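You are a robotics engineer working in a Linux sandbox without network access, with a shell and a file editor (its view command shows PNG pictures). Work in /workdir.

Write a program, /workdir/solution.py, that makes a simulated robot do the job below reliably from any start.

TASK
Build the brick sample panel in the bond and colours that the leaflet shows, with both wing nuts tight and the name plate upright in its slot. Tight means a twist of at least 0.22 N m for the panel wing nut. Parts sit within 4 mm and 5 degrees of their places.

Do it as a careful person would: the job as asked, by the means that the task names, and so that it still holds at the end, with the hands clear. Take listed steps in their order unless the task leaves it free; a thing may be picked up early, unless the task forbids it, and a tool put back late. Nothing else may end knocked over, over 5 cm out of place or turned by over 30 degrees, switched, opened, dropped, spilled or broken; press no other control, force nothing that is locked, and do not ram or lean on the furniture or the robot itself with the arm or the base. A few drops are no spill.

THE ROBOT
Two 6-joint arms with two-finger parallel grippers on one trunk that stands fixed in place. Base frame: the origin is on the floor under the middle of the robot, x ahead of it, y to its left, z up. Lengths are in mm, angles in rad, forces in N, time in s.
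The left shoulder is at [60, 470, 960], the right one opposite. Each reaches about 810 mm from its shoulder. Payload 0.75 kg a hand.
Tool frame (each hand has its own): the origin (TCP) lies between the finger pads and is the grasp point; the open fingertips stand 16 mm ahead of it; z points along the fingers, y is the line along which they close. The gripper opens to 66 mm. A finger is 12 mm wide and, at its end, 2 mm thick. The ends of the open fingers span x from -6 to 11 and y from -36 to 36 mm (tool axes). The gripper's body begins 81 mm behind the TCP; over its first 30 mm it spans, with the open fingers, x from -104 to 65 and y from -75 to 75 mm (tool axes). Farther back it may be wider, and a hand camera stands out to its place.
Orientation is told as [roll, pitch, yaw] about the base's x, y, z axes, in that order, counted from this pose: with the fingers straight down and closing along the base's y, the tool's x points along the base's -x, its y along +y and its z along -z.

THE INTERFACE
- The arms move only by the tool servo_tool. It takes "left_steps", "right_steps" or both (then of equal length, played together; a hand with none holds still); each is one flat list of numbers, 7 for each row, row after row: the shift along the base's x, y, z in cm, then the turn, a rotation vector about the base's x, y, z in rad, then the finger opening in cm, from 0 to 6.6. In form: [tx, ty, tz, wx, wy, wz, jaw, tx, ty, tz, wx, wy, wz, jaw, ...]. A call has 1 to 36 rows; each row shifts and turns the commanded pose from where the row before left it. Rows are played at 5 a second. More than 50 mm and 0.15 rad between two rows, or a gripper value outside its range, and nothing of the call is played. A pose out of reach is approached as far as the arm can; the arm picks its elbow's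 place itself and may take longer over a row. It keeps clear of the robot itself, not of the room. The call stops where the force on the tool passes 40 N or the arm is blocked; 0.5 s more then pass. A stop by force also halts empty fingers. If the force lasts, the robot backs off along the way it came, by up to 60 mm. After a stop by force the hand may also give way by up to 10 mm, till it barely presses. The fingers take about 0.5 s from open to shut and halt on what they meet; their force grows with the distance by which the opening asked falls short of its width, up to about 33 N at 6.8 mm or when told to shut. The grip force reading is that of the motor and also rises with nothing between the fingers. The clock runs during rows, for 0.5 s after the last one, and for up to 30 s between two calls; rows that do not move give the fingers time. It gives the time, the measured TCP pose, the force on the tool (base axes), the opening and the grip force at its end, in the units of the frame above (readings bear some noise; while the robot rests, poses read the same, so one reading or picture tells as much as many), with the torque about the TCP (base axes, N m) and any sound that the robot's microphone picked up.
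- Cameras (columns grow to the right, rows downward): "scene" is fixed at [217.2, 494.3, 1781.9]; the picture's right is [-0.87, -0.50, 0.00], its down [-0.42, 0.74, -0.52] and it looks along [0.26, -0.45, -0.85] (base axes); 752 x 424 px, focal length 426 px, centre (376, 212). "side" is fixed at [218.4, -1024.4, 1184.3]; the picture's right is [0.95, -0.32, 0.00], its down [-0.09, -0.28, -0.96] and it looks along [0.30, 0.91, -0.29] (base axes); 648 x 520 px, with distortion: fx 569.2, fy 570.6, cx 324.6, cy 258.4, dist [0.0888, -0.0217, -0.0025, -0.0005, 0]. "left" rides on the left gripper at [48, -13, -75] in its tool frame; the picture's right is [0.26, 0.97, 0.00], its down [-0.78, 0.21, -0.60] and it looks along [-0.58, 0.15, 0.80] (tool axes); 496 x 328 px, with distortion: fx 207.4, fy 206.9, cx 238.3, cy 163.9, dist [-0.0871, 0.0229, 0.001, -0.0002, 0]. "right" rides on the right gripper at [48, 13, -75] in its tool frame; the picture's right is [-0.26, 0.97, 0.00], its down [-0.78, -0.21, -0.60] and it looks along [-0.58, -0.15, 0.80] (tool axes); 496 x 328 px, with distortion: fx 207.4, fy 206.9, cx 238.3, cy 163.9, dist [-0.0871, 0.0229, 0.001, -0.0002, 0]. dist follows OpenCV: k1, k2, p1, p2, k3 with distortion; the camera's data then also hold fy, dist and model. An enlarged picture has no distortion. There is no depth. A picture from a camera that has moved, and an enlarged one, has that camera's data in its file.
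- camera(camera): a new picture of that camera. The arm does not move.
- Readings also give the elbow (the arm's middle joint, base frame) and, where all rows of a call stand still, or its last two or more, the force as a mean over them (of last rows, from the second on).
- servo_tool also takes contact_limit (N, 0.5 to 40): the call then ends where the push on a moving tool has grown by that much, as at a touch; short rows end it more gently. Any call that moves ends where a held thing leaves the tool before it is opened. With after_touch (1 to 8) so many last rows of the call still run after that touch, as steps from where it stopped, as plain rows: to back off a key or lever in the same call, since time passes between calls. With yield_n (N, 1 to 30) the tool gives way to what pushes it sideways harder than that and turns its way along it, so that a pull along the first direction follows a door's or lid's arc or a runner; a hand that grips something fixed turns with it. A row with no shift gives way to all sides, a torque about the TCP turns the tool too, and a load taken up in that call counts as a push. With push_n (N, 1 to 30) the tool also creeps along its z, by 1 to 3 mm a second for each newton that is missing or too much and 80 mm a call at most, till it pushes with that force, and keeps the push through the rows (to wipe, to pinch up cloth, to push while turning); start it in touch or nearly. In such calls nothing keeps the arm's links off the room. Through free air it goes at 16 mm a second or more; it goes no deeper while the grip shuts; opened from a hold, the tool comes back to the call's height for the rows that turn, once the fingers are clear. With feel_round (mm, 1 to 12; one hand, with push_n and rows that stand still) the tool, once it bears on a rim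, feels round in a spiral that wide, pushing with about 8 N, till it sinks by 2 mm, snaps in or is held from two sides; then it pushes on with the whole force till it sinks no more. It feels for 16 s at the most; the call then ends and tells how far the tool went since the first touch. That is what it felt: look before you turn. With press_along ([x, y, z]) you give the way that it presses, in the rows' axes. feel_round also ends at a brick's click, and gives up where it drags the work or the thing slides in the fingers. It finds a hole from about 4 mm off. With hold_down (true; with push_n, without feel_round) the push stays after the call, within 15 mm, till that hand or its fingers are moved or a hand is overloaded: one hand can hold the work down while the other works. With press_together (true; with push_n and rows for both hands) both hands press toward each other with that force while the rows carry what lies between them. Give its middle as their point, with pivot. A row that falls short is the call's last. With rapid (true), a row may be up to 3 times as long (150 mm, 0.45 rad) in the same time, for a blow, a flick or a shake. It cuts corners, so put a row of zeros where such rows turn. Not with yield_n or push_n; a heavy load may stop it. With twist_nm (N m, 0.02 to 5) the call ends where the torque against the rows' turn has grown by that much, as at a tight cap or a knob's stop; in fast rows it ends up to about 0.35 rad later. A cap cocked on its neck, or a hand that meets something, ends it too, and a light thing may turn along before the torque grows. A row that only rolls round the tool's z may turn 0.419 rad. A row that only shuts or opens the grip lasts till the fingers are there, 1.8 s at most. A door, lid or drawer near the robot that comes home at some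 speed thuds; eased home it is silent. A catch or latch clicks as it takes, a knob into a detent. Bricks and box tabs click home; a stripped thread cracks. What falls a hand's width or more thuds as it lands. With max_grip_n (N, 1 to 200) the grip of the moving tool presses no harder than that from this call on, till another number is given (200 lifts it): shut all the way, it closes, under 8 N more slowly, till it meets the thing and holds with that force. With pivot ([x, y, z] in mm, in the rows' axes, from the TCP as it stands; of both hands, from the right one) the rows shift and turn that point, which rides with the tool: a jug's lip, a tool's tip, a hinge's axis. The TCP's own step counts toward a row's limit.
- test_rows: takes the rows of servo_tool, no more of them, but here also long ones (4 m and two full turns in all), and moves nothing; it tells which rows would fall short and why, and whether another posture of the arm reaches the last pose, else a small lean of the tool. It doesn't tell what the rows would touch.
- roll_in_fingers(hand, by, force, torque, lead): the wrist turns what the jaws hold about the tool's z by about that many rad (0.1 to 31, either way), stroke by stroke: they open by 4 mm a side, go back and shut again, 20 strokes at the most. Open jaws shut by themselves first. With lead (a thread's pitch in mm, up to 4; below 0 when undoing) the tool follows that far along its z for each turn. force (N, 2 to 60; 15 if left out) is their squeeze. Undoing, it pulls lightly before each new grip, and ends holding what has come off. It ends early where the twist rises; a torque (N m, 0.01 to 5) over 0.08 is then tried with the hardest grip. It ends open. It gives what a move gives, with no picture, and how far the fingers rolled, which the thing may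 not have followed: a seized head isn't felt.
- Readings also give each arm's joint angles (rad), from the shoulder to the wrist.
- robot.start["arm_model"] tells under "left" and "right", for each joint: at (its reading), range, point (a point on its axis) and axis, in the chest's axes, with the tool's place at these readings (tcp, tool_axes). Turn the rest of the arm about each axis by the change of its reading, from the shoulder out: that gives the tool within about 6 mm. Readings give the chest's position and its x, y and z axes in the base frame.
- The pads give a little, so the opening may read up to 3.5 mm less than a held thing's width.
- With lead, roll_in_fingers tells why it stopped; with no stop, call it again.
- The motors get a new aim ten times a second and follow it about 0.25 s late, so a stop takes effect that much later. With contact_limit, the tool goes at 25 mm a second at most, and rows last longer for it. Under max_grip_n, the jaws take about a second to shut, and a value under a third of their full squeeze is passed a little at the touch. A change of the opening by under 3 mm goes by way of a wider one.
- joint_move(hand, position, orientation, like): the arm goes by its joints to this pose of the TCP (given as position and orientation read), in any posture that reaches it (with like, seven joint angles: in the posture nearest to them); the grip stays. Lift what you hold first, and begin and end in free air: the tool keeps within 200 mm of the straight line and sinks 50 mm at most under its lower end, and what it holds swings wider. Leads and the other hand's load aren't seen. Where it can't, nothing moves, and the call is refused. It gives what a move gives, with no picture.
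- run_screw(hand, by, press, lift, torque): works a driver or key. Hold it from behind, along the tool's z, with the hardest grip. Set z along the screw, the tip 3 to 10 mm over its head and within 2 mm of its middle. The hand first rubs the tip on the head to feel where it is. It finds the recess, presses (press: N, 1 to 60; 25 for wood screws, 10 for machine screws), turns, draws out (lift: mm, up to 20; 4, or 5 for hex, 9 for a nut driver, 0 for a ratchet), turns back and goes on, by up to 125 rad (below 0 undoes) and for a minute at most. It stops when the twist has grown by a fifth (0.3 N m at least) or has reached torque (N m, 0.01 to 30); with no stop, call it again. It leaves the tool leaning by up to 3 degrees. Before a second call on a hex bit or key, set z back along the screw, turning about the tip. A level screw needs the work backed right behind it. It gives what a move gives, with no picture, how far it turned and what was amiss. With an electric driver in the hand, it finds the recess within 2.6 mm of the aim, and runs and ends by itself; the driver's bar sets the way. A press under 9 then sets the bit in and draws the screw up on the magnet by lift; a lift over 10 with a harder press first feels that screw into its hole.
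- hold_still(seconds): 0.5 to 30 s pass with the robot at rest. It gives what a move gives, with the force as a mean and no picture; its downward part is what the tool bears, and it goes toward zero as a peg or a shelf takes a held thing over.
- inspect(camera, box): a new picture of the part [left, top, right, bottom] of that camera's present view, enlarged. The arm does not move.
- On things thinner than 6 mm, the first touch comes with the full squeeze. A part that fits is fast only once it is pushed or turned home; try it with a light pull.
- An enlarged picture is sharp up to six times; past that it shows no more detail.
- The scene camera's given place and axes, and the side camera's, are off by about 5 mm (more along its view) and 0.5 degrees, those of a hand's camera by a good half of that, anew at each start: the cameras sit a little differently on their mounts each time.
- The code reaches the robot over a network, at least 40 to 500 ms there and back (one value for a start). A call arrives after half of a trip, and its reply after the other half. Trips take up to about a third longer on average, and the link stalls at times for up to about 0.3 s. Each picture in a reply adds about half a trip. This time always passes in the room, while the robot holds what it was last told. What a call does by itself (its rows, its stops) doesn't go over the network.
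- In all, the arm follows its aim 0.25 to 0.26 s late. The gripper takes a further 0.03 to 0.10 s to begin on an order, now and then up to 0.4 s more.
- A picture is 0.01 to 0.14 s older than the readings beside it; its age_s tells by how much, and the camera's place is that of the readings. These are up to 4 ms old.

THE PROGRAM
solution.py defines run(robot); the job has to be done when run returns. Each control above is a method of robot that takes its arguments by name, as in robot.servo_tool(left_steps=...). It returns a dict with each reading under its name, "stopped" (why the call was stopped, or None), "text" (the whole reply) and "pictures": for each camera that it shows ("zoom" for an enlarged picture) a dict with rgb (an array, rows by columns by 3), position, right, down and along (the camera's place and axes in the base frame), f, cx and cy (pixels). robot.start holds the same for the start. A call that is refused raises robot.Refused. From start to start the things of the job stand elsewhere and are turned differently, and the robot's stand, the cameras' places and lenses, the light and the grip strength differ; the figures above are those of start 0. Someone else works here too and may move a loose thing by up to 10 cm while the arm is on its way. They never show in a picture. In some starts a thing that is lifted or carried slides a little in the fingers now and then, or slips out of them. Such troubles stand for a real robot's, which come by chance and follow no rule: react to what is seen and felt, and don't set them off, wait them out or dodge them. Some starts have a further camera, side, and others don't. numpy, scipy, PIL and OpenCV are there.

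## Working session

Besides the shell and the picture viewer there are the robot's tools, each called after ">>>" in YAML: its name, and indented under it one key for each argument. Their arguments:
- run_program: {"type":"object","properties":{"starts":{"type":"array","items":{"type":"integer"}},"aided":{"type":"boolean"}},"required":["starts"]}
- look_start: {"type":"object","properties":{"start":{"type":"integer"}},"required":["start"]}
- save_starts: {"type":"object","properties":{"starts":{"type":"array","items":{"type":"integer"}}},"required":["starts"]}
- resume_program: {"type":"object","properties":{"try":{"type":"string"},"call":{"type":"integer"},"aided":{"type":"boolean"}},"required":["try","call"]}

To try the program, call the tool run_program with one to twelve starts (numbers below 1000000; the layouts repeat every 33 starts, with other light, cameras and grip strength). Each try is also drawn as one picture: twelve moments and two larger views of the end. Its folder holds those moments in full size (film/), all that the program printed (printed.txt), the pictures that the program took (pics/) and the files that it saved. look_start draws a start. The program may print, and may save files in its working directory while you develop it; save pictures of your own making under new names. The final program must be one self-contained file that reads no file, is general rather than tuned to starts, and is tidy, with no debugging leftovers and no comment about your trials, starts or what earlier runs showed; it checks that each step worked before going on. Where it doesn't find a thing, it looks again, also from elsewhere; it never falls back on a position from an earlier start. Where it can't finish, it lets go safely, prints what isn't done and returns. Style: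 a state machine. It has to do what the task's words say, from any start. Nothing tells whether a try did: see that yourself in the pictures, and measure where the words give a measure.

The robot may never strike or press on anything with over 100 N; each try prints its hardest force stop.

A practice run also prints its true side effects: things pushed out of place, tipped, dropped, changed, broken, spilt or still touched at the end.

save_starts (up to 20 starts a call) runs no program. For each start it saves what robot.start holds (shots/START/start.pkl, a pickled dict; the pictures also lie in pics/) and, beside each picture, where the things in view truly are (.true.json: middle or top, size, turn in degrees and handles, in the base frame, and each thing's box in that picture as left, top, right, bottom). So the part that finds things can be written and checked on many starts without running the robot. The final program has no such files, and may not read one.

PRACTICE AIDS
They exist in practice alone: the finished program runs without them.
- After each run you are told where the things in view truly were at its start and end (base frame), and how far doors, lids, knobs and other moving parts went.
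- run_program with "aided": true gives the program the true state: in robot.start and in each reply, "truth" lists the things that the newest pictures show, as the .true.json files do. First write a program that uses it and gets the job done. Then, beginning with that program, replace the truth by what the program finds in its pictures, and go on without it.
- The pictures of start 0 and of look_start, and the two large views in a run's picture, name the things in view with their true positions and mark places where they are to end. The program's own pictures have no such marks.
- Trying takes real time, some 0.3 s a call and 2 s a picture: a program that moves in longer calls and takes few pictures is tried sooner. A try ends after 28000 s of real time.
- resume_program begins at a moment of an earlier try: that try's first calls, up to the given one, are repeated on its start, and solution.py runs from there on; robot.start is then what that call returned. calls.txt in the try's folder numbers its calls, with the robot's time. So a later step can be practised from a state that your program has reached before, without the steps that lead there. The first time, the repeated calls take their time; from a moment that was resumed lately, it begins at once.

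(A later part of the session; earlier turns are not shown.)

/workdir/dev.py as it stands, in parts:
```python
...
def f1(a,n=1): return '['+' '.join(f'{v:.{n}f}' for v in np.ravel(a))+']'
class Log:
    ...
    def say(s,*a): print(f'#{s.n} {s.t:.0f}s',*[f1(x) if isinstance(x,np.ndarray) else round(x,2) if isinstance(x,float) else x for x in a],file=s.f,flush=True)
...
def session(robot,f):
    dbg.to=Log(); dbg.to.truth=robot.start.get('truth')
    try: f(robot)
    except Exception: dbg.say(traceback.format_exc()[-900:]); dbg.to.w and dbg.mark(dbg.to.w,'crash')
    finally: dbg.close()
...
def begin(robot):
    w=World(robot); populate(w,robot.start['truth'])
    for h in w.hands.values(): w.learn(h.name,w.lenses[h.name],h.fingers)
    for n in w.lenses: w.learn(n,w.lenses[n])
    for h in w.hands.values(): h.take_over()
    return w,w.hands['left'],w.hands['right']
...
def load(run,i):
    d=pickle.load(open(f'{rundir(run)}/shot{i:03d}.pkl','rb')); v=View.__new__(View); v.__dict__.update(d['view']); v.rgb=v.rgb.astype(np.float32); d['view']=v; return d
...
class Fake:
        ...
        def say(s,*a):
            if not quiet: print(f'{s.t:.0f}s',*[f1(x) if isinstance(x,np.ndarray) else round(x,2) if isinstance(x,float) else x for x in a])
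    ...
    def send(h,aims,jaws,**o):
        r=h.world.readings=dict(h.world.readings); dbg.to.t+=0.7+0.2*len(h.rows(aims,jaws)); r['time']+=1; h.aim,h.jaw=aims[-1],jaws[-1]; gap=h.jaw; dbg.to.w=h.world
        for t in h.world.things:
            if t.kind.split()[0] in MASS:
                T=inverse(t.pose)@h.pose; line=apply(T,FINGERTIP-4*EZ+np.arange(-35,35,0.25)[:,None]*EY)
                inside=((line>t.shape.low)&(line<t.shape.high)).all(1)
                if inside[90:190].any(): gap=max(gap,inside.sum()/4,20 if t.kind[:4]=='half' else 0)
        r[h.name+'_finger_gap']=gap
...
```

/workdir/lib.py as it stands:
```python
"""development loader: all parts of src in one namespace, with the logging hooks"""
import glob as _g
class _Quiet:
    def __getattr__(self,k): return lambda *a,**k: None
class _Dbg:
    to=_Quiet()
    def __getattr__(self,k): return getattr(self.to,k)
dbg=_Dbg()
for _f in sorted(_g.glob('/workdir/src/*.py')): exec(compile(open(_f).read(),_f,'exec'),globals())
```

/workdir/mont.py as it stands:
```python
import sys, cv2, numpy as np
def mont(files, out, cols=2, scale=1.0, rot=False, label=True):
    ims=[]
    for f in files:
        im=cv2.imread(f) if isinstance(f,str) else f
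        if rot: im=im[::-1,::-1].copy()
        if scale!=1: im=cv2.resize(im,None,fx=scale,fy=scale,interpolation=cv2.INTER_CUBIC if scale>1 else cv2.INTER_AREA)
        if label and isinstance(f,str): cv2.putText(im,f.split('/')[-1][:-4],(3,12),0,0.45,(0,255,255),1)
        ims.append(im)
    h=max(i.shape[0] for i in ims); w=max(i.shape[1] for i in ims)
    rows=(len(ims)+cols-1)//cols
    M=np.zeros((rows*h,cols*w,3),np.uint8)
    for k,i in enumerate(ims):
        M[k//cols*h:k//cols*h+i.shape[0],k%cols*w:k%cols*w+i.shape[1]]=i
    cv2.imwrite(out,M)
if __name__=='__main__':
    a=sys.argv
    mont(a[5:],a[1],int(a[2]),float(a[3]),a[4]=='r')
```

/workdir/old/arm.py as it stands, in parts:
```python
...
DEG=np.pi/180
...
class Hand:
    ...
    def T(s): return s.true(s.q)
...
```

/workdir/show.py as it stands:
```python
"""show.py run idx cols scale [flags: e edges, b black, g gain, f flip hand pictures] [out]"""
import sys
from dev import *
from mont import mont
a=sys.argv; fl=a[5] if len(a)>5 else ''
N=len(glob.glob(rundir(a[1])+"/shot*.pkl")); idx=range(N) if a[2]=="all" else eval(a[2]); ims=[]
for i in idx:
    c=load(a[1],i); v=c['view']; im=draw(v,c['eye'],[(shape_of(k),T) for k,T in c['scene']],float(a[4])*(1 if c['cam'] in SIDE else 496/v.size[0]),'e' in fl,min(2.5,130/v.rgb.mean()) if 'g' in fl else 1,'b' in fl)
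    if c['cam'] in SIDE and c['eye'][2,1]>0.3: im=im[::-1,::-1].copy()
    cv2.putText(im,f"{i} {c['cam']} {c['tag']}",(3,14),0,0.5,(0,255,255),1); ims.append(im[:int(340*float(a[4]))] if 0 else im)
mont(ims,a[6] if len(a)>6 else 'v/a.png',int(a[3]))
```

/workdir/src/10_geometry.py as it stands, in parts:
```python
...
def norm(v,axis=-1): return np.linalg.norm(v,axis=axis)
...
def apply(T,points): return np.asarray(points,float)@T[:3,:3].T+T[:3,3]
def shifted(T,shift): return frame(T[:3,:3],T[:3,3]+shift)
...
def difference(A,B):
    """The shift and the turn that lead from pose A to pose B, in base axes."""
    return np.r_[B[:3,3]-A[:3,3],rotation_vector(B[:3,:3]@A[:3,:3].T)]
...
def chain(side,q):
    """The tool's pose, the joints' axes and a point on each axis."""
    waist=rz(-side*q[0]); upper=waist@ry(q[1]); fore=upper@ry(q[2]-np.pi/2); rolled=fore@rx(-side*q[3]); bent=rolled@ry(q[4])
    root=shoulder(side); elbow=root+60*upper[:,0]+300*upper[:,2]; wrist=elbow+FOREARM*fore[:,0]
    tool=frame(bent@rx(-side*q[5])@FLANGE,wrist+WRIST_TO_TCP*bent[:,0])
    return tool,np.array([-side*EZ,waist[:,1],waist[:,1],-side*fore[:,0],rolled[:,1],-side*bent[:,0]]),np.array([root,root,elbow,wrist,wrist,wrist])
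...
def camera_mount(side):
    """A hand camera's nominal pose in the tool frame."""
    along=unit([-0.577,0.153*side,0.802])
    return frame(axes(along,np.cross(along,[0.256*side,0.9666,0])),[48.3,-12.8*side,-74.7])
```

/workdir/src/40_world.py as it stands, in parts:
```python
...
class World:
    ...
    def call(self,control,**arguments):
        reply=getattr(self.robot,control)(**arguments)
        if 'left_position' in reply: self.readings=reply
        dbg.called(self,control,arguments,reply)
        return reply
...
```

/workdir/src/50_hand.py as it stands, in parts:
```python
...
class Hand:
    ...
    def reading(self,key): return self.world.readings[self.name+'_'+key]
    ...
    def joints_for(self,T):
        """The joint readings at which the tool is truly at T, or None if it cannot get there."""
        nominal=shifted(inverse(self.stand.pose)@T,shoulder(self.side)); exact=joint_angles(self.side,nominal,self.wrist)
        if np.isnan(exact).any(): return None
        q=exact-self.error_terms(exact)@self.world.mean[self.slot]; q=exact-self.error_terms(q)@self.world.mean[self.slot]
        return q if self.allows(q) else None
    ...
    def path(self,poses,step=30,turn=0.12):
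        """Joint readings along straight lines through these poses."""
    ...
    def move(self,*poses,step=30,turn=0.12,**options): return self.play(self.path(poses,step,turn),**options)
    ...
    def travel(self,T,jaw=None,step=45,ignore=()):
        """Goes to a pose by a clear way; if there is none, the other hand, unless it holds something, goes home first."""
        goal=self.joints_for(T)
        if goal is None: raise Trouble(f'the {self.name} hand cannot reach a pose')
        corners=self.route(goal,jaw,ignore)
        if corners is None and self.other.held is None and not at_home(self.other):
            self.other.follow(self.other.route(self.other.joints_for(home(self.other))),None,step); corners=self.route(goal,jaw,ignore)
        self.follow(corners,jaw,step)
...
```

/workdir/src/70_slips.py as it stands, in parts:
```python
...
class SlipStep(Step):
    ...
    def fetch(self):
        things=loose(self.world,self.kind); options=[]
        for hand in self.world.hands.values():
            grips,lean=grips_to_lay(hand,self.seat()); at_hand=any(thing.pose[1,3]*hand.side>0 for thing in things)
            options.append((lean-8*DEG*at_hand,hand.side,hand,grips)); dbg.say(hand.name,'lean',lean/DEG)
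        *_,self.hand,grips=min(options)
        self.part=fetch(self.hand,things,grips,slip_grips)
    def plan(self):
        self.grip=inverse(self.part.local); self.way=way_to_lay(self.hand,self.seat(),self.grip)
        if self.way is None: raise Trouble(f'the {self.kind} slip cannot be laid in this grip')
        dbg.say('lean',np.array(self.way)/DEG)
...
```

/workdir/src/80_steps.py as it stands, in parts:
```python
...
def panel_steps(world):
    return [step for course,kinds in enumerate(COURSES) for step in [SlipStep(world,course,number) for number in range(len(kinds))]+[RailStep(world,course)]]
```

View /workdir/v/a.png

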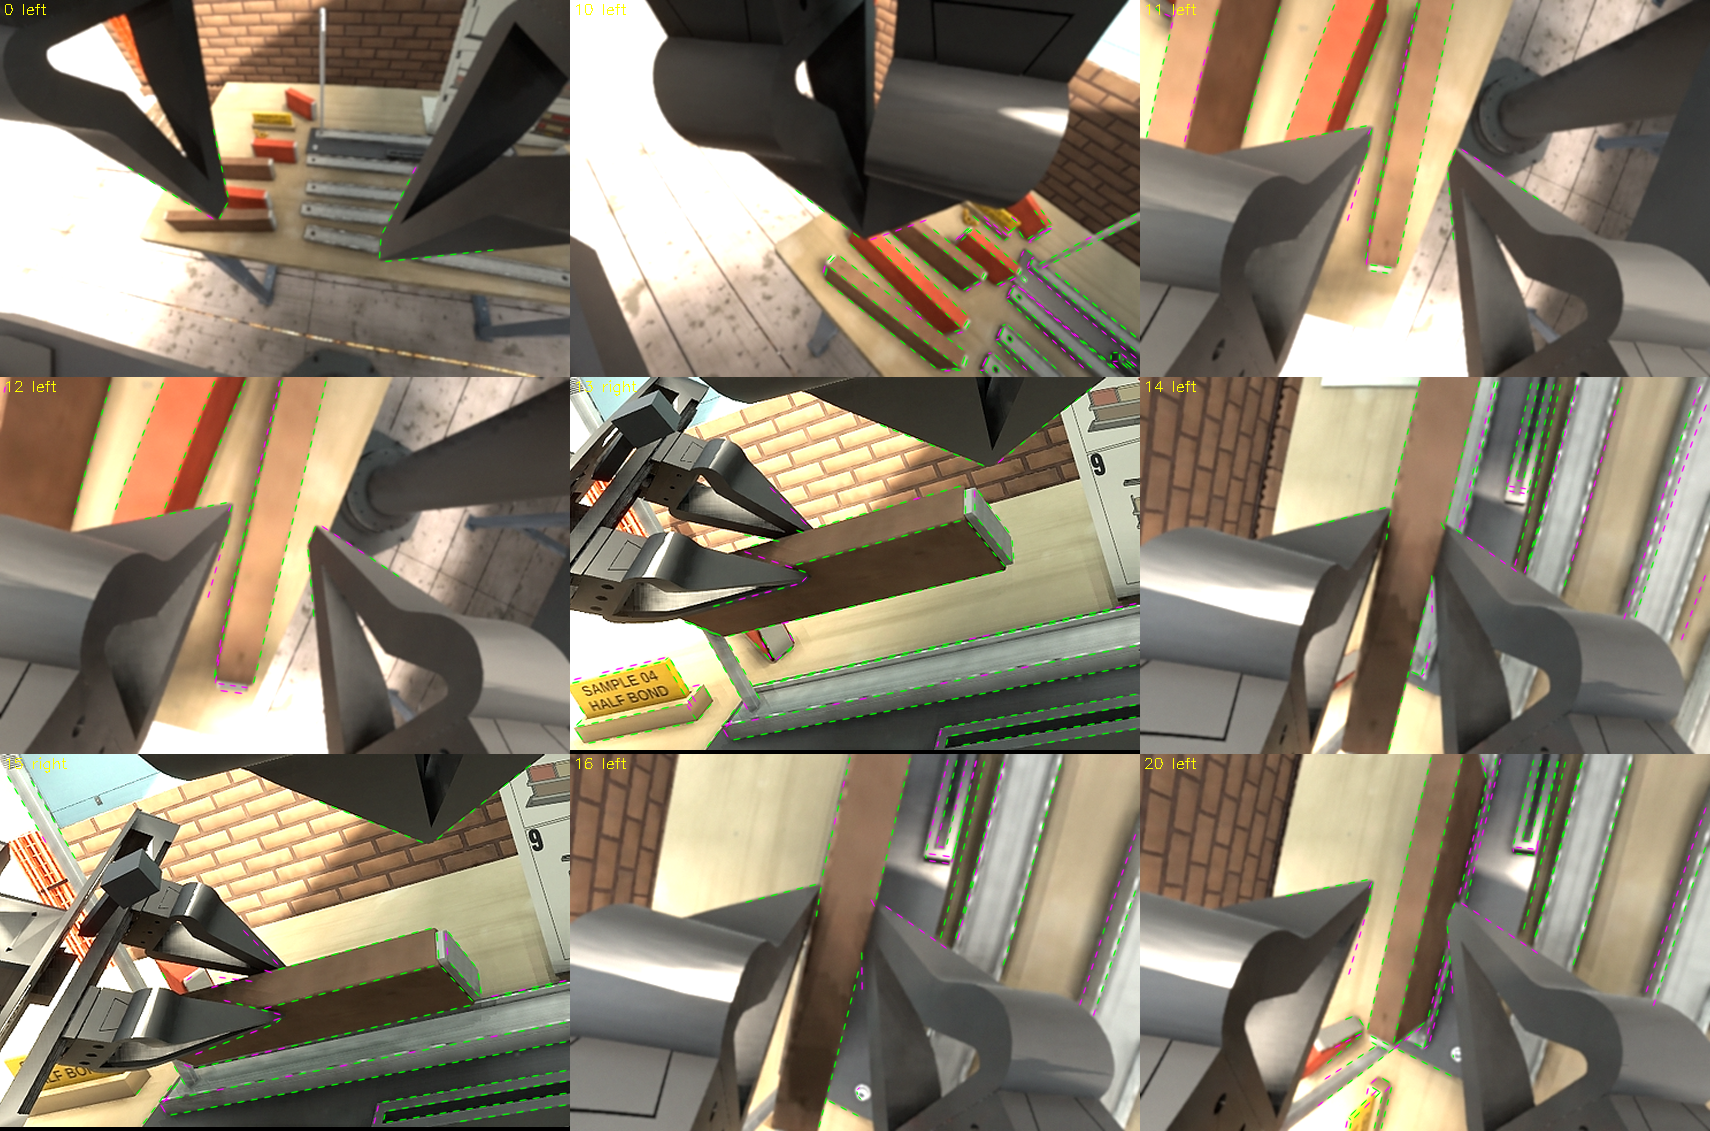

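```bash
cd /workdir; python3 show.py 042_start17 "[13]" 1 3 eg; python3 - <<'E'
from dev import *
for i in (12,13,14,15,16):
    d=load('042_start17',i); print(i,d['r']['time'],d['eye'][:3,3],[ (t['centre'],t['yaw'],t['tilt']) for t in d['truth'] if t['name']=='brick slip' and t['centre'][2]>772],[apply(T,[0,0,28.5]) for k,T in d['scene'] if k=='full brown' and T[2,3]>745], d['r']['left_position'])
d=load('042_start17',13); print([ (t['name'],t['centre']) for t in d['truth']])
E
```

```text
12 39.2 [408.33 329.3  906.79] [] [] [393.3, 338.9, 818.8]
13 53.1 [ 462.52 -128.6   951.48] [([661.0, 38.0, 847.0], -91.0, 29)] [array([660.08,  39.93, 842.64])] [644.9, 43.3, 880.4]
14 53.1 [617.08  50.79 943.15] [([663.0, 37.0, 853.0], -91.0, 30)] [array([661.52,  41.05, 841.94])] [644.9, 43.3, 880.4]
15 58.1 [ 462.4  -128.45  951.17] [([658.0, 35.0, 802.0], -90.0, 28)] [array([659.65,  37.05, 800.24])] [641.5, 41.5, 831.8]
16 58.1 [612.78  46.   903.44] [([657.0, 35.0, 800.0], -90.0, 28)] [array([656.78,  34.99, 802.48])] [641.5, 41.5, 831.8]
[('brick slip', [661.0, 38.0, 847.0]), ('brick slip', [460.0, -411.0, 768.0]), ('joint rail', [398.0, -75.0, 746.0]), ('half brick slip', [586.0, 243.0, 768.0]), ('brick slip', [414.0, -418.0, 768.0]), ('half brick slip', [759.0, 215.0, 768.0]), ('joint rail', [460.0, -60.0, 746.0]), ('brick slip', [525.0, 335.0, 768.0]), ('brick slip', [518.0, -404.0, 768.0]), ('joint rail', [513.0, -62.0, 746.0]), ('half brick slip', [581.0, -358.0, 768.0]), ('brick slip', [453.0, 324.0, 768.0]), ('half brick slip', [647.0, -394.0, 768.0]), ('joint rail', [585.0, -51.0, 746.0]), ('name plate', [690.0, 275.0, 768.0]), ('panel wing nut', [628.0, -522.0, 751.0])]
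```

View /workdir/v/a.png

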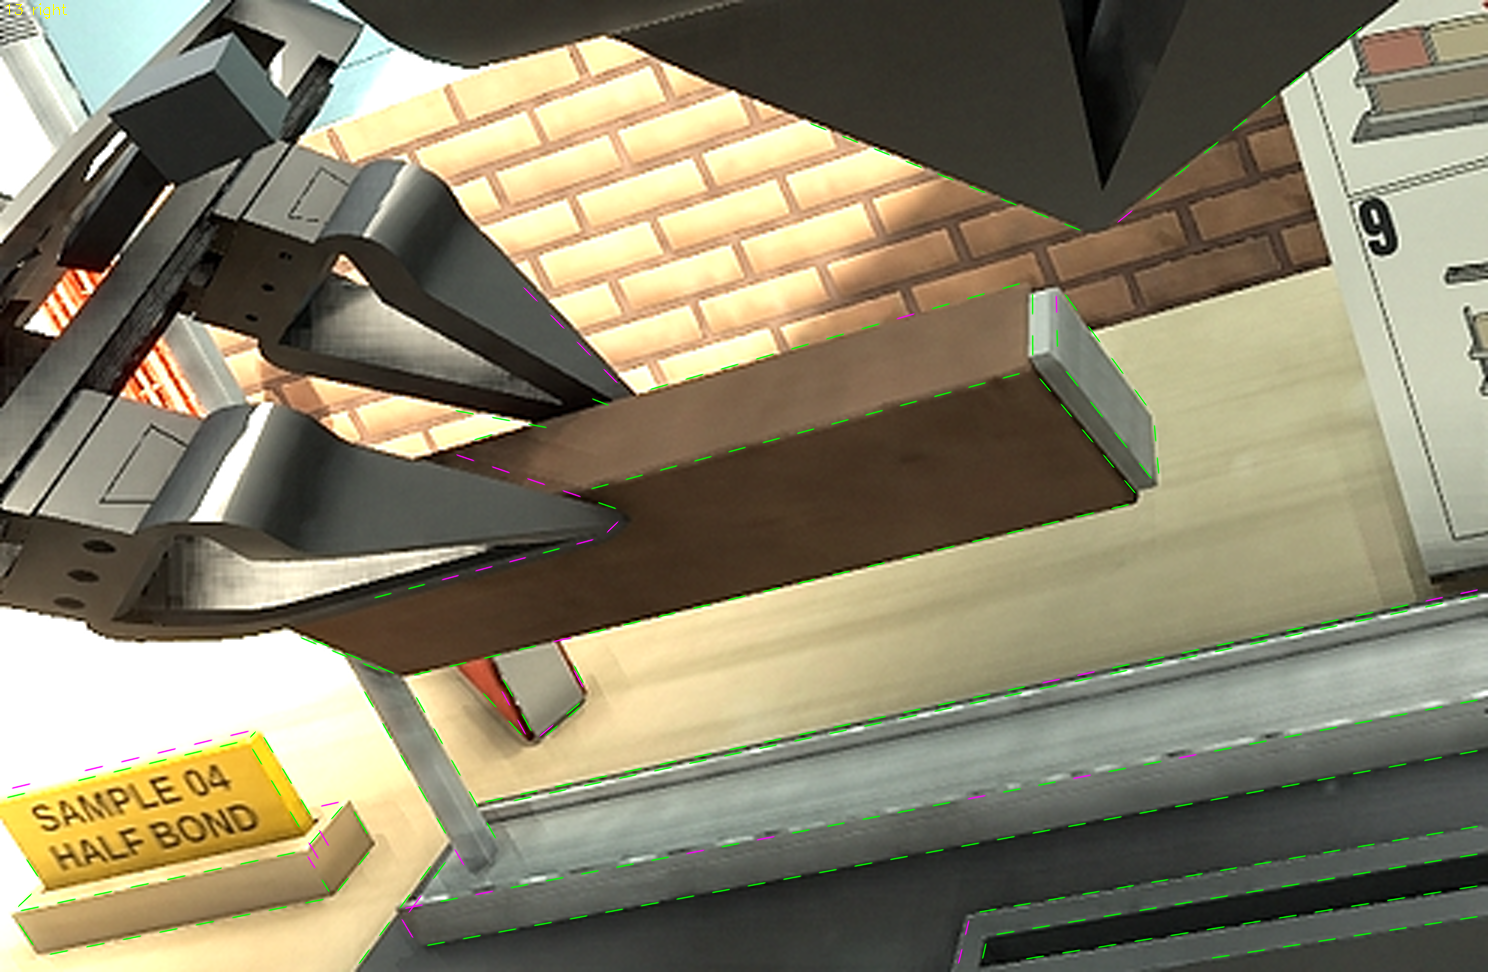

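```bash
cd /workdir; cat > t5.py <<'E'
from dev import *
out=[]
for run in sorted(glob.glob('runs/04[0-2]*')+glob.glob('runs/039*')):
    for f in sorted(glob.glob(run+'/shot*.pkl')):
        d=pickle.load(open(f,'rb'))
        if d['cam'] in SIDE:
            h=d['cam']; q=np.delete(np.array(d['r'][h+'_joint angles'],float),2); T=chain(SIDE[h],q)[0]@camera_mount(SIDE[h])
            e=difference(T,d['view']['told']); out.append((norm(e[:3]),norm(e[3:])/DEG,f,h,d['load'][h],e[:3],q))
a=np.array([o[:2] for o in out]); print(len(a),np.percentile(a,[50,80,90,95,98,100],axis=0))
for o in sorted(out,key=lambda o:-o[0])[:25]: print(*o)
E
python3 t5.py; sed -n 25,36p runs/042_start17/calls.txt | cut -c1-250
```

```text
339 [[1.27 0.13]
 [1.7  0.18]
 [1.87 0.22]
 [2.13 0.28]
 [2.41 0.36]
 [3.45 0.8 ]]
3.4479495633886152 0.44905105100262627 runs/042_start17/shot014.pkl left 0.42 [ 1.58 -0.96  2.91] [0.58 1.05 0.64 0.26 0.71 1.96]
2.884308257658769 0.20997871328636503 runs/042_start5/shot016.pkl left 0.42 [-0.44  1.74 -2.26] [0.54 1.   0.81 0.22 0.91 1.97]
2.7400916112697735 0.26094610386064715 runs/042_start17/shot016.pkl left 0.42 [ 0.79  1.05 -2.4 ] [0.59 1.1  0.69 0.3  0.62 1.93]
2.6597665319298605 0.3214589172794272 runs/042_start1/shot007.pkl right 0.0 [-1.7   0.07  2.04] [ 0.79  0.44  0.9  -0.09  1.28  1.27]
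2.6015661541459716 0.360931407474151 runs/042_start1/shot009.pkl right 0.0 [-1.6   0.17  2.04] [ 0.79  0.44  0.9  -0.09  1.28  1.27]
2.471039714894359 0.2778257307519036 runs/042_start1/shot026.pkl right 0.42 [-1.27  0.57  2.04] [0.41 1.01 0.61 0.2  1.13 1.9 ]
2.414378579760559 0.16568511362629232 runs/042_start9/shot020.pkl right 0.0 [-1.2   1.17  1.74] [0.07 0.24 1.99 0.23 0.93 1.38]
2.4119745623213733 0.16756830436990594 runs/042_start1/shot023.pkl right 0.0 [-2.01  0.55  1.22] [-0.09  0.41  1.76  0.36  1.08  1.18]
2.2343760928532643 0.16242092538831393 runs/042_start9/shot014.pkl left 0.42 [ 1.78 -1.23  0.55] [0.53 0.94 0.73 0.23 1.04 2.04]
2.2144823667863243 0.24987600152236583 runs/042_start12/shot009.pkl right 0.0 [ 1.16 -0.95  1.63] [ 0.79  0.47  0.84 -0.09  1.32  1.28]
2.202085705772295 0.057220695269288614 runs/042_start9/shot015.pkl right 0.0 [-1.23  1.19  1.38] [ 0.84  0.49  1.55 -0.65  0.4   1.12]
2.175122804317203 0.269210404452451 runs/042_start1/shot018.pkl right 0.0 [-1.52  0.26  1.54] [ 0.68  0.51  1.52 -0.41  0.35  0.76]
2.1738809938255863 0.09593558160705712 runs/042_start4/shot015.pkl right 0.0 [-1.67  1.27  0.58] [ 0.68  0.48  1.55 -0.41  0.34  0.8 ]
2.170092507786665 0.24386425541901147 runs/042_start5/shot029.pkl right 0.0 [-1.31 -1.73 -0.09] [ 0.56  0.91  0.84 -0.01  1.    2.11]
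2.1633835397055674 0.17137828089779153 runs/042_start5/shot013.pkl right 0.0 [-1.51 -0.63  1.42] [ 0.83  0.47  1.56 -0.6   0.43  1.07]
2.15153691774672 0.17940744559607322 runs/042_start5/shot017.pkl right 0.0 [-1.24 -1.08  1.39] [ 0.83  0.47  1.56 -0.6   0.43  1.07]
2.1470456087462892 0.1993809228921549 runs/042_start1/shot006.pkl right 0.0 [-1.74  0.21  1.23] [ 0.15 -0.11  1.52 -0.07  1.7   0.76]
2.1335148936996315 0.17720204796438527 runs/042_start1/shot020.pkl right 0.0 [-1.77  0.16  1.18] [ 0.68  0.51  1.52 -0.41  0.35  0.76]
2.1263943857024525 0.19972157788635536 runs/042_start11/shot027.pkl right 0.42 [ 1.66 -0.72  1.11] [0.56 1.04 0.7  0.04 1.07 2.11]
2.1026948561091374 0.07941857601249687 runs/042_start8/shot030.pkl right 0.0 [0.73 0.4  1.93] [ 0.6   0.9   0.88 -0.1   0.95  2.19]
2.0663086392875405 0.21736671343786818 runs/042_start12/shot007.pkl right 0.0 [ 1.06 -1.05  1.43] [ 0.79  0.47  0.84 -0.09  1.32  1.28]
2.058641272239227 0.12982714183971092 runs/042_start5/shot018.pkl right 0.0 [-1.04 -1.03  1.45] [ 0.83  0.47  1.56 -0.6   0.43  1.07]
2.0177705891447406 0.14525981143029648 runs/042_start9/shot030.pkl right 0.0 [-1.44  1.16  0.8 ] [ 0.58  0.89  0.89 -0.03  0.96  2.15]
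1.9996322193384164 0.2556661490992927 runs/042_start11/shot009.pkl right 0.0 [1.21 0.77 1.39] [ 0.79  0.47  0.85 -0.09  1.31  1.27]
1.9954832907717315 0.2692774451536895 runs/042_start5/shot020.pkl right 0.0 [-1.6  -0.8   0.88] [0.03 0.36 1.8  0.26 1.   1.51]
25 39.4 s camera
26 40.7 s servo_tool
27 42.2 s servo_tool
28 43.3 s servo_tool
29 45.0 s servo_tool
30 49.2 s servo_tool
31 53.1 s servo_tool
32 53.3 s inspect
33 53.8 s camera
34 55.3 s servo_tool
35 56.4 s servo_tool
36 58.1 s servo_tool
```

```bash
cd /workdir; cat > t5.py <<'E'
from dev import *
rows=[]
for run in sorted(glob.glob('runs/04[0-2]*')+glob.glob('runs/039*')):
    for k,r in enumerate(pickle.load(open(run+'/rec.pkl','rb'))):
        if not r['touch']:
            e=difference(chain(SIDE[r['h']],r['goal'])[0],chain(SIDE[r['h']],r['q'])[0]); rows.append((norm(e[:3]),run,k,r['h'],r['n'],r['load'],f1(r['q']-r['goal'],3),f1(r['goal'],2),f1(e[:3])))
print(len(rows),np.percentile([r[0] for r in rows],[50,80,90,95,99]))
for r in sorted(rows,key=lambda r:-r[0])[:22]: print(*r)
E
python3 t5.py
```

```text
339 [ 2.25  3.97  6.87 11.73 24.84]
37.82680518546651 runs/039_start0 4 left 3 0.21 [0.001 0.068 -0.019 0.005 -0.011 -0.011] [0.40 0.90 1.16 0.43 0.24 -2.04] [-3.3 1.3 -37.7]
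26.428717528573834 runs/042_start6 26 right 1 0.42 [0.004 0.040 0.002 -0.002 -0.007 0.000] [0.56 0.97 0.65 0.03 1.18 2.11] [-3.9 0.4 -26.1]
25.86246884571711 runs/042_start17 15 left 1 0.42 [0.002 0.028 0.011 0.003 0.001 -0.002] [0.59 1.03 0.64 0.27 0.74 1.97] [-5.0 1.0 -25.3]
24.943708655064018 runs/042_start14 32 right 1 0.42 [0.003 0.028 0.020 0.001 -0.015 -0.002] [0.57 0.99 0.62 -0.01 1.20 2.13] [-4.5 -0.7 -24.5]
24.682342854295996 runs/042_start14 31 right 1 0.42 [0.003 0.030 0.015 0.002 -0.011 -0.002] [0.57 0.99 0.62 -0.01 1.20 2.13] [-4.6 -0.5 -24.3]
23.271307364273675 runs/042_start12 27 right 1 0.42 [0.003 0.032 0.006 0.002 -0.002 0.000] [0.56 0.96 0.67 0.04 1.17 2.14] [-4.6 -0.2 -22.8]
21.309304683062866 runs/042_start11 31 right 1 0.42 [-0.001 0.039 -0.011 0.002 0.003 -0.002] [0.57 0.96 0.67 0.02 1.16 2.12] [-1.4 -1.3 -21.2]
20.55929378344238 runs/042_start12 26 right 1 0.42 [0.003 0.032 0.001 -0.007 -0.011 0.001] [0.56 0.96 0.67 0.04 1.17 2.14] [-1.3 -0.1 -20.5]
20.508384767271192 runs/042_start11 30 right 1 0.42 [-0.002 0.041 -0.017 0.004 0.005 -0.004] [0.57 0.96 0.67 0.02 1.16 2.12] [-0.6 -1.2 -20.5]
19.631724336039042 runs/042_start5 17 left 1 0.42 [0.003 0.024 0.007 0.001 0.004 0.002] [0.54 0.95 0.72 0.21 1.05 2.00] [-5.0 0.5 -19.0]
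15.932075969501003 runs/042_start1 16 left 1 0.42 [-0.000 0.023 -0.004 -0.015 0.003 0.014] [0.54 1.05 0.65 0.36 0.75 1.85] [-0.8 2.6 -15.7]
15.48966823481963 runs/042_start6 27 right 1 0.42 [0.001 0.040 -0.033 0.005 0.023 0.000] [0.56 0.97 0.65 0.03 1.18 2.11] [-2.0 0.9 -15.3]
14.777320104239204 runs/039_start0 62 left 1 0.42 [0.002 0.027 -0.014 -0.002 0.011 0.009] [0.56 0.87 0.67 0.41 0.78 1.78] [-0.2 -1.7 -14.7]
14.69726977773108 runs/042_start5 16 left 1 0.42 [0.003 0.024 -0.002 0.006 -0.009 -0.005] [0.54 0.95 0.72 0.21 1.05 2.00] [-1.5 -2.3 -14.4]
14.040782588551616 runs/039_start0 61 left 1 0.42 [0.002 0.027 -0.016 -0.002 0.012 0.006] [0.56 0.87 0.67 0.41 0.78 1.78] [-0.2 -1.8 -13.9]
12.489235001524973 runs/042_start1 15 left 1 0.42 [-0.000 0.023 -0.009 -0.001 -0.001 -0.002] [0.54 1.05 0.65 0.36 0.75 1.85] [-0.1 0.3 -12.5]
11.971852385566693 runs/042_start17 21 left 3 0.0 [0.003 -0.015 0.000 0.007 -0.008 -0.001] [0.57 0.96 0.92 0.32 0.49 1.85] [0.7 -3.4 11.5]
11.699193148019047 runs/042_start17 14 left 1 0.42 [0.002 0.024 -0.011 0.005 -0.011 -0.004] [0.59 1.03 0.64 0.27 0.74 1.97] [0.3 -2.3 -11.5]
10.71329531699291 runs/042_start12 33 right 3 0.0 [-0.000 -0.020 0.004 -0.004 0.005 0.003] [0.55 0.91 0.83 0.01 1.01 2.14] [0.3 -0.8 10.7]
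10.334221561738019 runs/042_start1 24 left 3 0.0 [-0.000 -0.011 -0.007 -0.001 0.003 -0.002] [0.53 0.95 0.99 0.41 0.40 1.68] [2.0 -1.4 10.0]
9.85539117715842 runs/042_start14 15 left 1 0.42 [0.004 0.011 0.009 -0.001 -0.009 0.005] [0.56 0.96 0.69 0.15 1.07 2.03] [-2.1 -1.2 -9.5]
9.77408487763755 runs/042_start5 22 left 3 0.0 [-0.002 -0.010 -0.005 0.002 -0.006 -0.002] [0.55 0.81 1.08 0.16 0.70 1.96] [3.3 -0.7 9.2]
```

```bash
cd /workdir; cat > t5.py <<'E'
from dev import *
for run,ks in (('042_start6',range(23,31)),('042_start17',range(12,19)),('042_start14',range(29,35)),('042_start4',range(24,30))):
    R=pickle.load(open(f'runs/{run}/rec.pkl','rb')); print(run)
    for k in ks:
        r=R[k]; s=SIDE[r['h']]; P=lambda q:f1(chain(s,q)[0][:3,3])
        print(k,r['h'],r['n'],r['touch'],'goal',P(r['goal']),'aim',P(r['aim']),'got',P(r['q']),'aim-q',f1(r['aim']-r['q'],3),'d',f1(r['d']),'F',f1(r['F']),'lag1',f1(r['lag'][1],2))
E
python3 t5.py; grep -n -A12 "#55 99s hover" runs/042_start6/log.txt | cut -c1-200
```

```text
042_start6
23 right 4 False goal [414.1 -373.3 865.2] aim [423.3 -371.8 884.4] got [415.6 -374.4 868.0] aim-q [0.002 -0.032 -0.018 0.004 0.006 -0.005] d [0.5 -1.0 -1.0 -1.0 1.0 1.0] F [0.8 -0.5 -8.0] lag1 [0.00 1.07 1.00 1.08]
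24 left 14 False goal [493.8 57.8 885.7] aim [495.1 54.7 910.9] got [492.9 56.6 887.1] aim-q [-0.001 -0.040 0.004 0.001 -0.010 -0.007] d [1.0 -1.0 1.0 -1.0 -1.0 -1.0] F [4.7 -4.5 -1.9] lag1 [0.00 1.00 1.22 1.20]
25 right 12 False goal [605.6 -119.1 878.1] aim [610.5 -117.2 894.3] got [606.4 -119.2 875.8] aim-q [-0.001 -0.022 -0.011 0.002 -0.004 -0.004] d [-1.0 1.0 -1.0 1.0 1.0 -1.0] F [-1.3 0.6 -3.8] lag1 [0.00 1.03 0.60 1.01]
26 right 1 False goal [604.7 -120.7 874.3] aim [609.5 -116.1 917.2] got [600.8 -120.4 848.1] aim-q [-0.001 -0.105 -0.001 -0.001 -0.006 -0.000] d [1.0 -1.0 1.0 -1.0 -1.0 1.0] F [23.3 14.8 -8.6] lag1 [0.00 1.05 0.94 0.93]
27 right 1 False goal [604.7 -120.7 874.3] aim [612.0 -118.0 928.7] got [602.7 -119.9 858.9] aim-q [-0.004 -0.114 0.016 -0.003 -0.023 -0.001] d [-1.0 -1.0 -1.0 1.0 1.0 0.5] F [13.7 8.9 -9.8] lag1 [0.00 1.24 1.02 1.08]
28 right 5 True goal [605.7 -123.9 847.5] aim [610.2 -122.8 862.2] got [601.8 -121.1 835.8] aim-q [-0.008 -0.036 -0.009 -0.003 -0.001 0.001] d [-1.0 1.0 1.0 1.0 -1.0 -1.0] F [5.8 3.7 -4.2] lag1 [0.00 1.34 1.06 1.16]
29 right 2 True goal [606.7 -123.9 817.9] aim [614.8 -121.3 837.8] got [607.1 -120.8 820.5] aim-q [-0.007 -0.020 -0.010 0.002 -0.008 -0.004] d [-1.0 1.0 -1.0 1.0 -1.0 -1.0] F [-3.4 -1.8 -3.0] lag1 [0.00 1.34 1.06 1.16]
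30 right 6 True goal [604.6 -124.0 804.4] aim [614.5 -116.7 856.6] got [603.9 -121.4 810.1] aim-q [-0.003 -0.062 -0.017 0.001 0.001 0.003] d [1.0 -1.0 1.0 1.0 -1.0 1.0] F [12.4 7.1 -8.2] lag1 [0.00 1.34 1.06 1.16]
042_start17
12 right 14 False goal [544.7 -103.0 933.8] aim [545.2 -103.2 944.2] got [543.3 -102.1 938.6] aim-q [-0.005 -0.008 0.001 0.004 -0.008 -0.011] d [-1.0 1.0 1.0 1.0 -1.0 -1.0] F [0.5 1.4 2.3] lag1 [-0.00 1.31 1.00 0.85]
13 left 12 False goal [644.2 41.8 885.8] aim [648.2 37.5 905.0] got [645.2 43.7 879.1] aim-q [0.005 -0.026 -0.011 0.005 -0.017 -0.000] d [-1.0 1.0 -1.0 1.0 1.0 -1.0] F [-8.8 6.4 -3.1] lag1 [-0.00 0.90 0.56 1.15]
14 left 1 False goal [641.1 41.8 887.1] aim [644.2 33.1 950.0] got [641.4 39.6 875.6] aim-q [0.005 -0.097 -0.007 0.003 -0.002 0.006] d [1.0 -1.0 -1.0 1.0 1.0 1.0] F [20.4 -13.8 -9.7] lag1 [-0.00 0.94 0.95 1.03]
15 left 1 False goal [641.1 41.8 887.1] aim [643.6 39.3 943.8] got [636.1 42.9 861.7] aim-q [-0.000 -0.111 -0.003 -0.006 -0.010 0.005] d [-1.0 -1.0 1.0 -1.0 1.0 1.0] F [23.7 -15.0 -10.7] lag1 [-0.00 1.16 0.95 1.20]
16 left 3 True goal [641.7 42.0 830.1] aim [645.4 38.3 847.8] got [641.6 40.8 831.9] aim-q [-0.000 -0.020 0.003 0.008 -0.019 -0.006] d [-1.0 1.0 1.0 1.0 -1.0 -1.0] F [-0.8 0.1 -3.5] lag1 [-0.00 1.28 0.95 1.29]
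17 left 8 True goal [639.3 50.6 809.7] aim [647.8 40.7 874.8] got [640.3 49.3 812.4] aim-q [0.004 -0.082 -0.006 0.002 -0.003 -0.000] d [1.0 -1.0 1.0 1.0 -1.0 -1.0] F [13.0 -7.1 -7.6] lag1 [-0.00 1.28 0.95 1.29]
18 left 2 True goal [638.0 50.7 809.7] aim [646.5 40.8 874.6] got [639.6 48.7 813.4] aim-q [0.003 -0.085 0.003 0.007 -0.006 -0.004] d [1.0 -1.0 1.0 1.0 -1.0 -1.0] F [16.7 -10.1 -7.3] lag1 [-0.00 1.28 0.95 1.29]
042_start14
29 left 14 False goal [489.2 55.8 894.3] aim [489.5 53.4 919.4] got [487.8 54.8 895.1] aim-q [0.001 -0.041 0.001 -0.007 -0.003 -0.001] d [1.0 -1.0 1.0 -1.0 -1.0 -1.0] F [4.9 -4.6 -1.3] lag1 [-0.00 0.95 1.28 1.22]
30 right 11 False goal [604.2 -120.8 876.1] aim [608.6 -118.1 893.6] got [604.8 -121.7 874.1] aim-q [0.001 -0.029 0.002 0.001 -0.017 -0.000] d [-1.0 1.0 -1.0 1.0 1.0 -1.0] F [-9.7 -6.0 -5.3] lag1 [-0.00 0.91 0.70 1.03]
31 right 1 False goal [605.5 -121.7 872.1] aim [610.2 -116.5 917.6] got [601.0 -122.2 847.8] aim-q [0.001 -0.102 -0.009 -0.006 -0.006 0.007] d [1.0 -1.0 1.0 -1.0 -1.0 1.0] F [24.9 16.0 -8.1] lag1 [-0.00 0.97 1.07 0.96]
32 right 1 False goal [605.5 -121.7 872.1] aim [613.7 -118.3 930.7] got [601.0 -122.4 847.5] aim-q [-0.004 -0.108 -0.038 -0.006 0.010 0.007] d [-1.0 -1.0 -1.0 -1.0 1.0 1.0] F [27.8 18.3 -10.1] lag1 [-0.00 1.13 1.23 1.08]
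33 right 6 True goal [606.2 -124.7 845.2] aim [610.9 -122.0 865.1] got [602.9 -122.8 837.1] aim-q [-0.006 -0.029 -0.027 0.001 0.010 0.000] d [-1.0 1.0 1.0 1.0 -1.0 -1.0] F [7.2 6.1 -3.8] lag1 [-0.00 1.22 1.33 1.16]
34 right 2 True goal [606.6 -125.2 815.3] aim [615.7 -120.4 841.9] got [608.0 -123.5 822.3] aim-q [-0.003 -0.018 -0.019 0.003 -0.007 -0.001] d [-1.0 1.0 -1.0 1.0 -1.0 -1.0] F [-8.6 -4.4 -3.5] lag1 [-0.00 1.22 1.33 1.16]
042_start4
24 right 4 False goal [466.0 -452.9 863.3] aim [474.0 -453.0 885.7] got [464.9 -452.2 864.3] aim-q [0.001 -0.040 -0.020 -0.001 0.006 0.005] d [0.5 -1.0 -1.0 -1.0 1.0 1.0] F [0.5 0.5 -7.9] lag1 [0.00 1.09 1.00 1.03]
25 left 17 False goal [525.4 -47.7 915.2] aim [523.3 -49.3 945.6] got [524.0 -47.4 916.3] aim-q [0.001 -0.041 0.000 0.012 0.007 -0.013] d [1.0 -1.0 1.0 1.0 1.0 -1.0] F [4.9 -3.5 -2.2] lag1 [-0.00 0.97 0.54 1.06]
26 right 12 False goal [654.2 -169.2 877.3] aim [660.4 -168.4 898.4] got [654.4 -170.4 878.1] aim-q [0.000 -0.013 -0.031 -0.003 0.002 0.003] d [-1.0 1.0 -1.0 -1.0 1.0 1.0] F [-10.1 -4.0 -5.1] lag1 [0.00 1.07 0.78 1.00]
27 right 1 False goal [654.6 -171.2 873.8] aim [661.0 -168.1 921.7] got [654.5 -169.4 875.2] aim-q [-0.003 -0.069 0.003 0.005 -0.015 -0.004] d [-1.0 -1.0 1.0 1.0 -1.0 -1.0] F [14.3 6.2 -5.4] lag1 [0.00 1.06 0.63 1.03]
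28 right 1 False goal [654.6 -171.2 873.8] aim [661.5 -170.3 920.8] got [656.4 -171.7 874.7] aim-q [0.001 -0.070 0.003 -0.005 -0.009 0.002] d [-1.0 -1.0 1.0 -1.0 -1.0 -1.0] F [15.1 7.8 -4.9] lag1 [0.00 1.12 0.66 1.08]
29 right 4 True goal [655.4 -174.2 846.9] aim [658.5 -172.4 857.8] got [650.4 -170.3 838.5] aim-q [-0.009 -0.023 -0.008 0.008 -0.010 -0.008] d [-1.0 1.0 1.0 1.0 -1.0 -1.0] F [-8.3 -2.7 -3.4] lag1 [0.00 1.14 0.67 1.10]
50:#55 99s hover full brown est [613.6 -110.7 851.1] yaw -0.2 tilt 16.9 | true [613 -111 851] 0.0 17
51-#55 99s lean [16.0 18.0 4.0]
52-#59 106s look 24 left q0.59 n360 x2.0 hand[-0.3 0.2 -0.0][0.0 0.1 0.1] full brown[-0.2 -0.4 -0.3][-0.3 -0.0 -0.0] m0.74
53-#59 106s gap [-11.8 -13.3 -101.4 101.6 28.0 26.0]
54-#61 108s look 25 left q0.62 n293 x1.5 hand[0.1 -0.0 0.3][0.0 0.0 0.0] full brown[0.1 -0.4 -0.1][0.1 -0.1 -0.2] m0.78
55-#62 108s look 26 right q0.48 n212 x2.1 hand[-0.8 0.3 -0.4][-0.1 0.1 0.1] full brown[-0.8 0.7 0.4][0.2 0.3 0.3] m0.69
56-#62 108s low full brown est [613.1 -111.7 795.9] yaw 0.2 tilt 16.6 | true [613 -113 796] 0.0 17
57-#62 108s edge [-7.4 -8.5 -99.9 103.1 11.3 13.1]
58-#63 112s landed [-10.5 -11.9 -100.5 102.5 1.1 2.5] 4 11
59-#64 112s snap 27 left 
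60-#64 112s  full brown est [609.8 -112.2 785.6] yaw 0.3 tilt 16.7 | true [610 -113 786] 0.0 17
61-#65 114s landed [-9.3 -10.6 -100.7 102.3 -0.1 1.9] 4 10
62-#66 114s snap 28 left 
```

```bash
cd /workdir; sed -n 52,66p runs/042_start14/calls.txt | tr '\n' ';'; cat > solution.py <<'E'
import sys; sys.path.insert(0,'/workdir')
from dev import *
def run(robot): session(robot,test)
def test(robot):
    w,L,R=begin(robot); step=panel_steps(w)[1]; step.fetch(); step.plan(); h=step.hand
    def rep(tag): dbg.say(tag,chain(h.side,h.q)[0][:3,3],'aim',chain(h.side,h.aim)[0][:3,3],'aim-q',f1(h.aim-h.q,3),'q',f1(h.reading('joint angles'),3),'F',f1(h.reading('force')))
    def wait(n=4):
        for _ in range(n): w.call('hold_still',seconds=0.5); rep('   wait')
    for rows in (1,1,4):
        h.travel(step.at(-8,0,HOVER+50)); h.move(step.at(-8,0,HOVER+14)); rep('arrived'); wait(2)
        for k in range(2):
            T=shifted(step.at(-8,0,HOVER+14),[0,-1,3+3*k]); q=h.joints_for(T)
            if rows==1: h.move(T)
            else:
                aims,_=h.aims([q]); h.send(list(np.linspace(h.aim,aims[-1],5)[1:]),[0]*4)
            rep(f'moved {rows}'); dbg.say(w.readings['text'].replace('\n',' | ')[:100]); wait()
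E
```

```text
52 72.7 s servo_tool;53 74.1 s servo_tool;54 75.1 s servo_tool;55 76.1 s servo_tool;56 77.7 s servo_tool;57 81.9 s servo_tool;58 85.6 s servo_tool;59 85.6 s inspect;60 86.0 s camera;61 87.3 s servo_tool;62 88.5 s servo_tool;63 90.5 s servo_tool;64 90.5 s camera;65 92.0 s servo_tool;66 92.1 s inspect;
```

>>> run_program:
  starts: [14]
  aided: true

```text
start 14: the program ran to its end; ended at 65 s after 53 calls; force stops 0; side effects: panel slip is still touched; picture: runs/043_start14/film.png
truly, at the start (base frame, mm): brick slip middle [335.0, 387.0, 768.0], turned -94.0 degrees; brick slip middle [420.0, -372.0, 768.0], turned -91.0 degrees; joint rail middle [354.0, -23.0, 746.0], turned -91.0 degrees; half brick slip middle [520.0, 302.0, 768.0], turned -94.0 degrees; brick slip middle [357.0, -379.0, 768.0], turned -97.0 degrees; half brick slip middle [575.0, 321.0, 768.0], turned -72.0 degrees; joint rail middle [407.0, -13.0, 746.0], turned -91.0 degrees; brick slip middle [472.0, 341.0, 768.0], turned -92.0 degrees; brick slip middle [470.0, -365.0, 768.0], turned -90.0 degrees; joint rail middle [465.0, -14.0, 746.0], turned -91.0 degrees; half brick slip middle [518.0, -339.0, 768.0], turned -101.0 degrees; brick slip middle [415.0, 394.0, 768.0], turned -100.0 degrees; half brick slip middle [578.0, -324.0, 768.0], turned -71.0 degrees; joint rail middle [537.0, 5.0, 746.0], turned -91.0 degrees; name plate middle [640.0, 325.0, 768.0], turned -90.0 degrees; panel wing nut middle [525.0, -432.0, 751.0], turned -66.0 degrees
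truly, at the end (base frame, mm): brick slip middle [335.0, 387.0, 768.0], turned -94.0 degrees; brick slip middle [608.0, -113.0, 868.0], turned -90.0 degrees; joint rail middle [354.0, -23.0, 746.0], turned -91.0 degrees; half brick slip middle [520.0, 302.0, 768.0], turned -94.0 degrees; brick slip middle [357.0, -379.0, 768.0], turned -97.0 degrees; half brick slip middle [575.0, 321.0, 768.0], turned -72.0 degrees; joint rail middle [407.0, -13.0, 746.0], turned -91.0 degrees; brick slip middle [472.0, 341.0, 768.0], turned -92.0 degrees; brick slip middle [470.0, -365.0, 768.0], turned -90.0 degrees; joint rail middle [465.0, -14.0, 746.0], turned -91.0 degrees; half brick slip middle [518.0, -339.0, 768.0], turned -101.0 degrees; brick slip middle [415.0, 394.0, 768.0], turned -100.0 degrees; half brick slip middle [578.0, -324.0, 768.0], turned -71.0 degrees; joint rail middle [537.0, 5.0, 746.0], turned -91.0 degrees; name plate middle [640.0, 325.0, 768.0], turned -90.0 degrees; panel wing nut middle [525.0, -432.0, 751.0], turned -66.0 degrees
```

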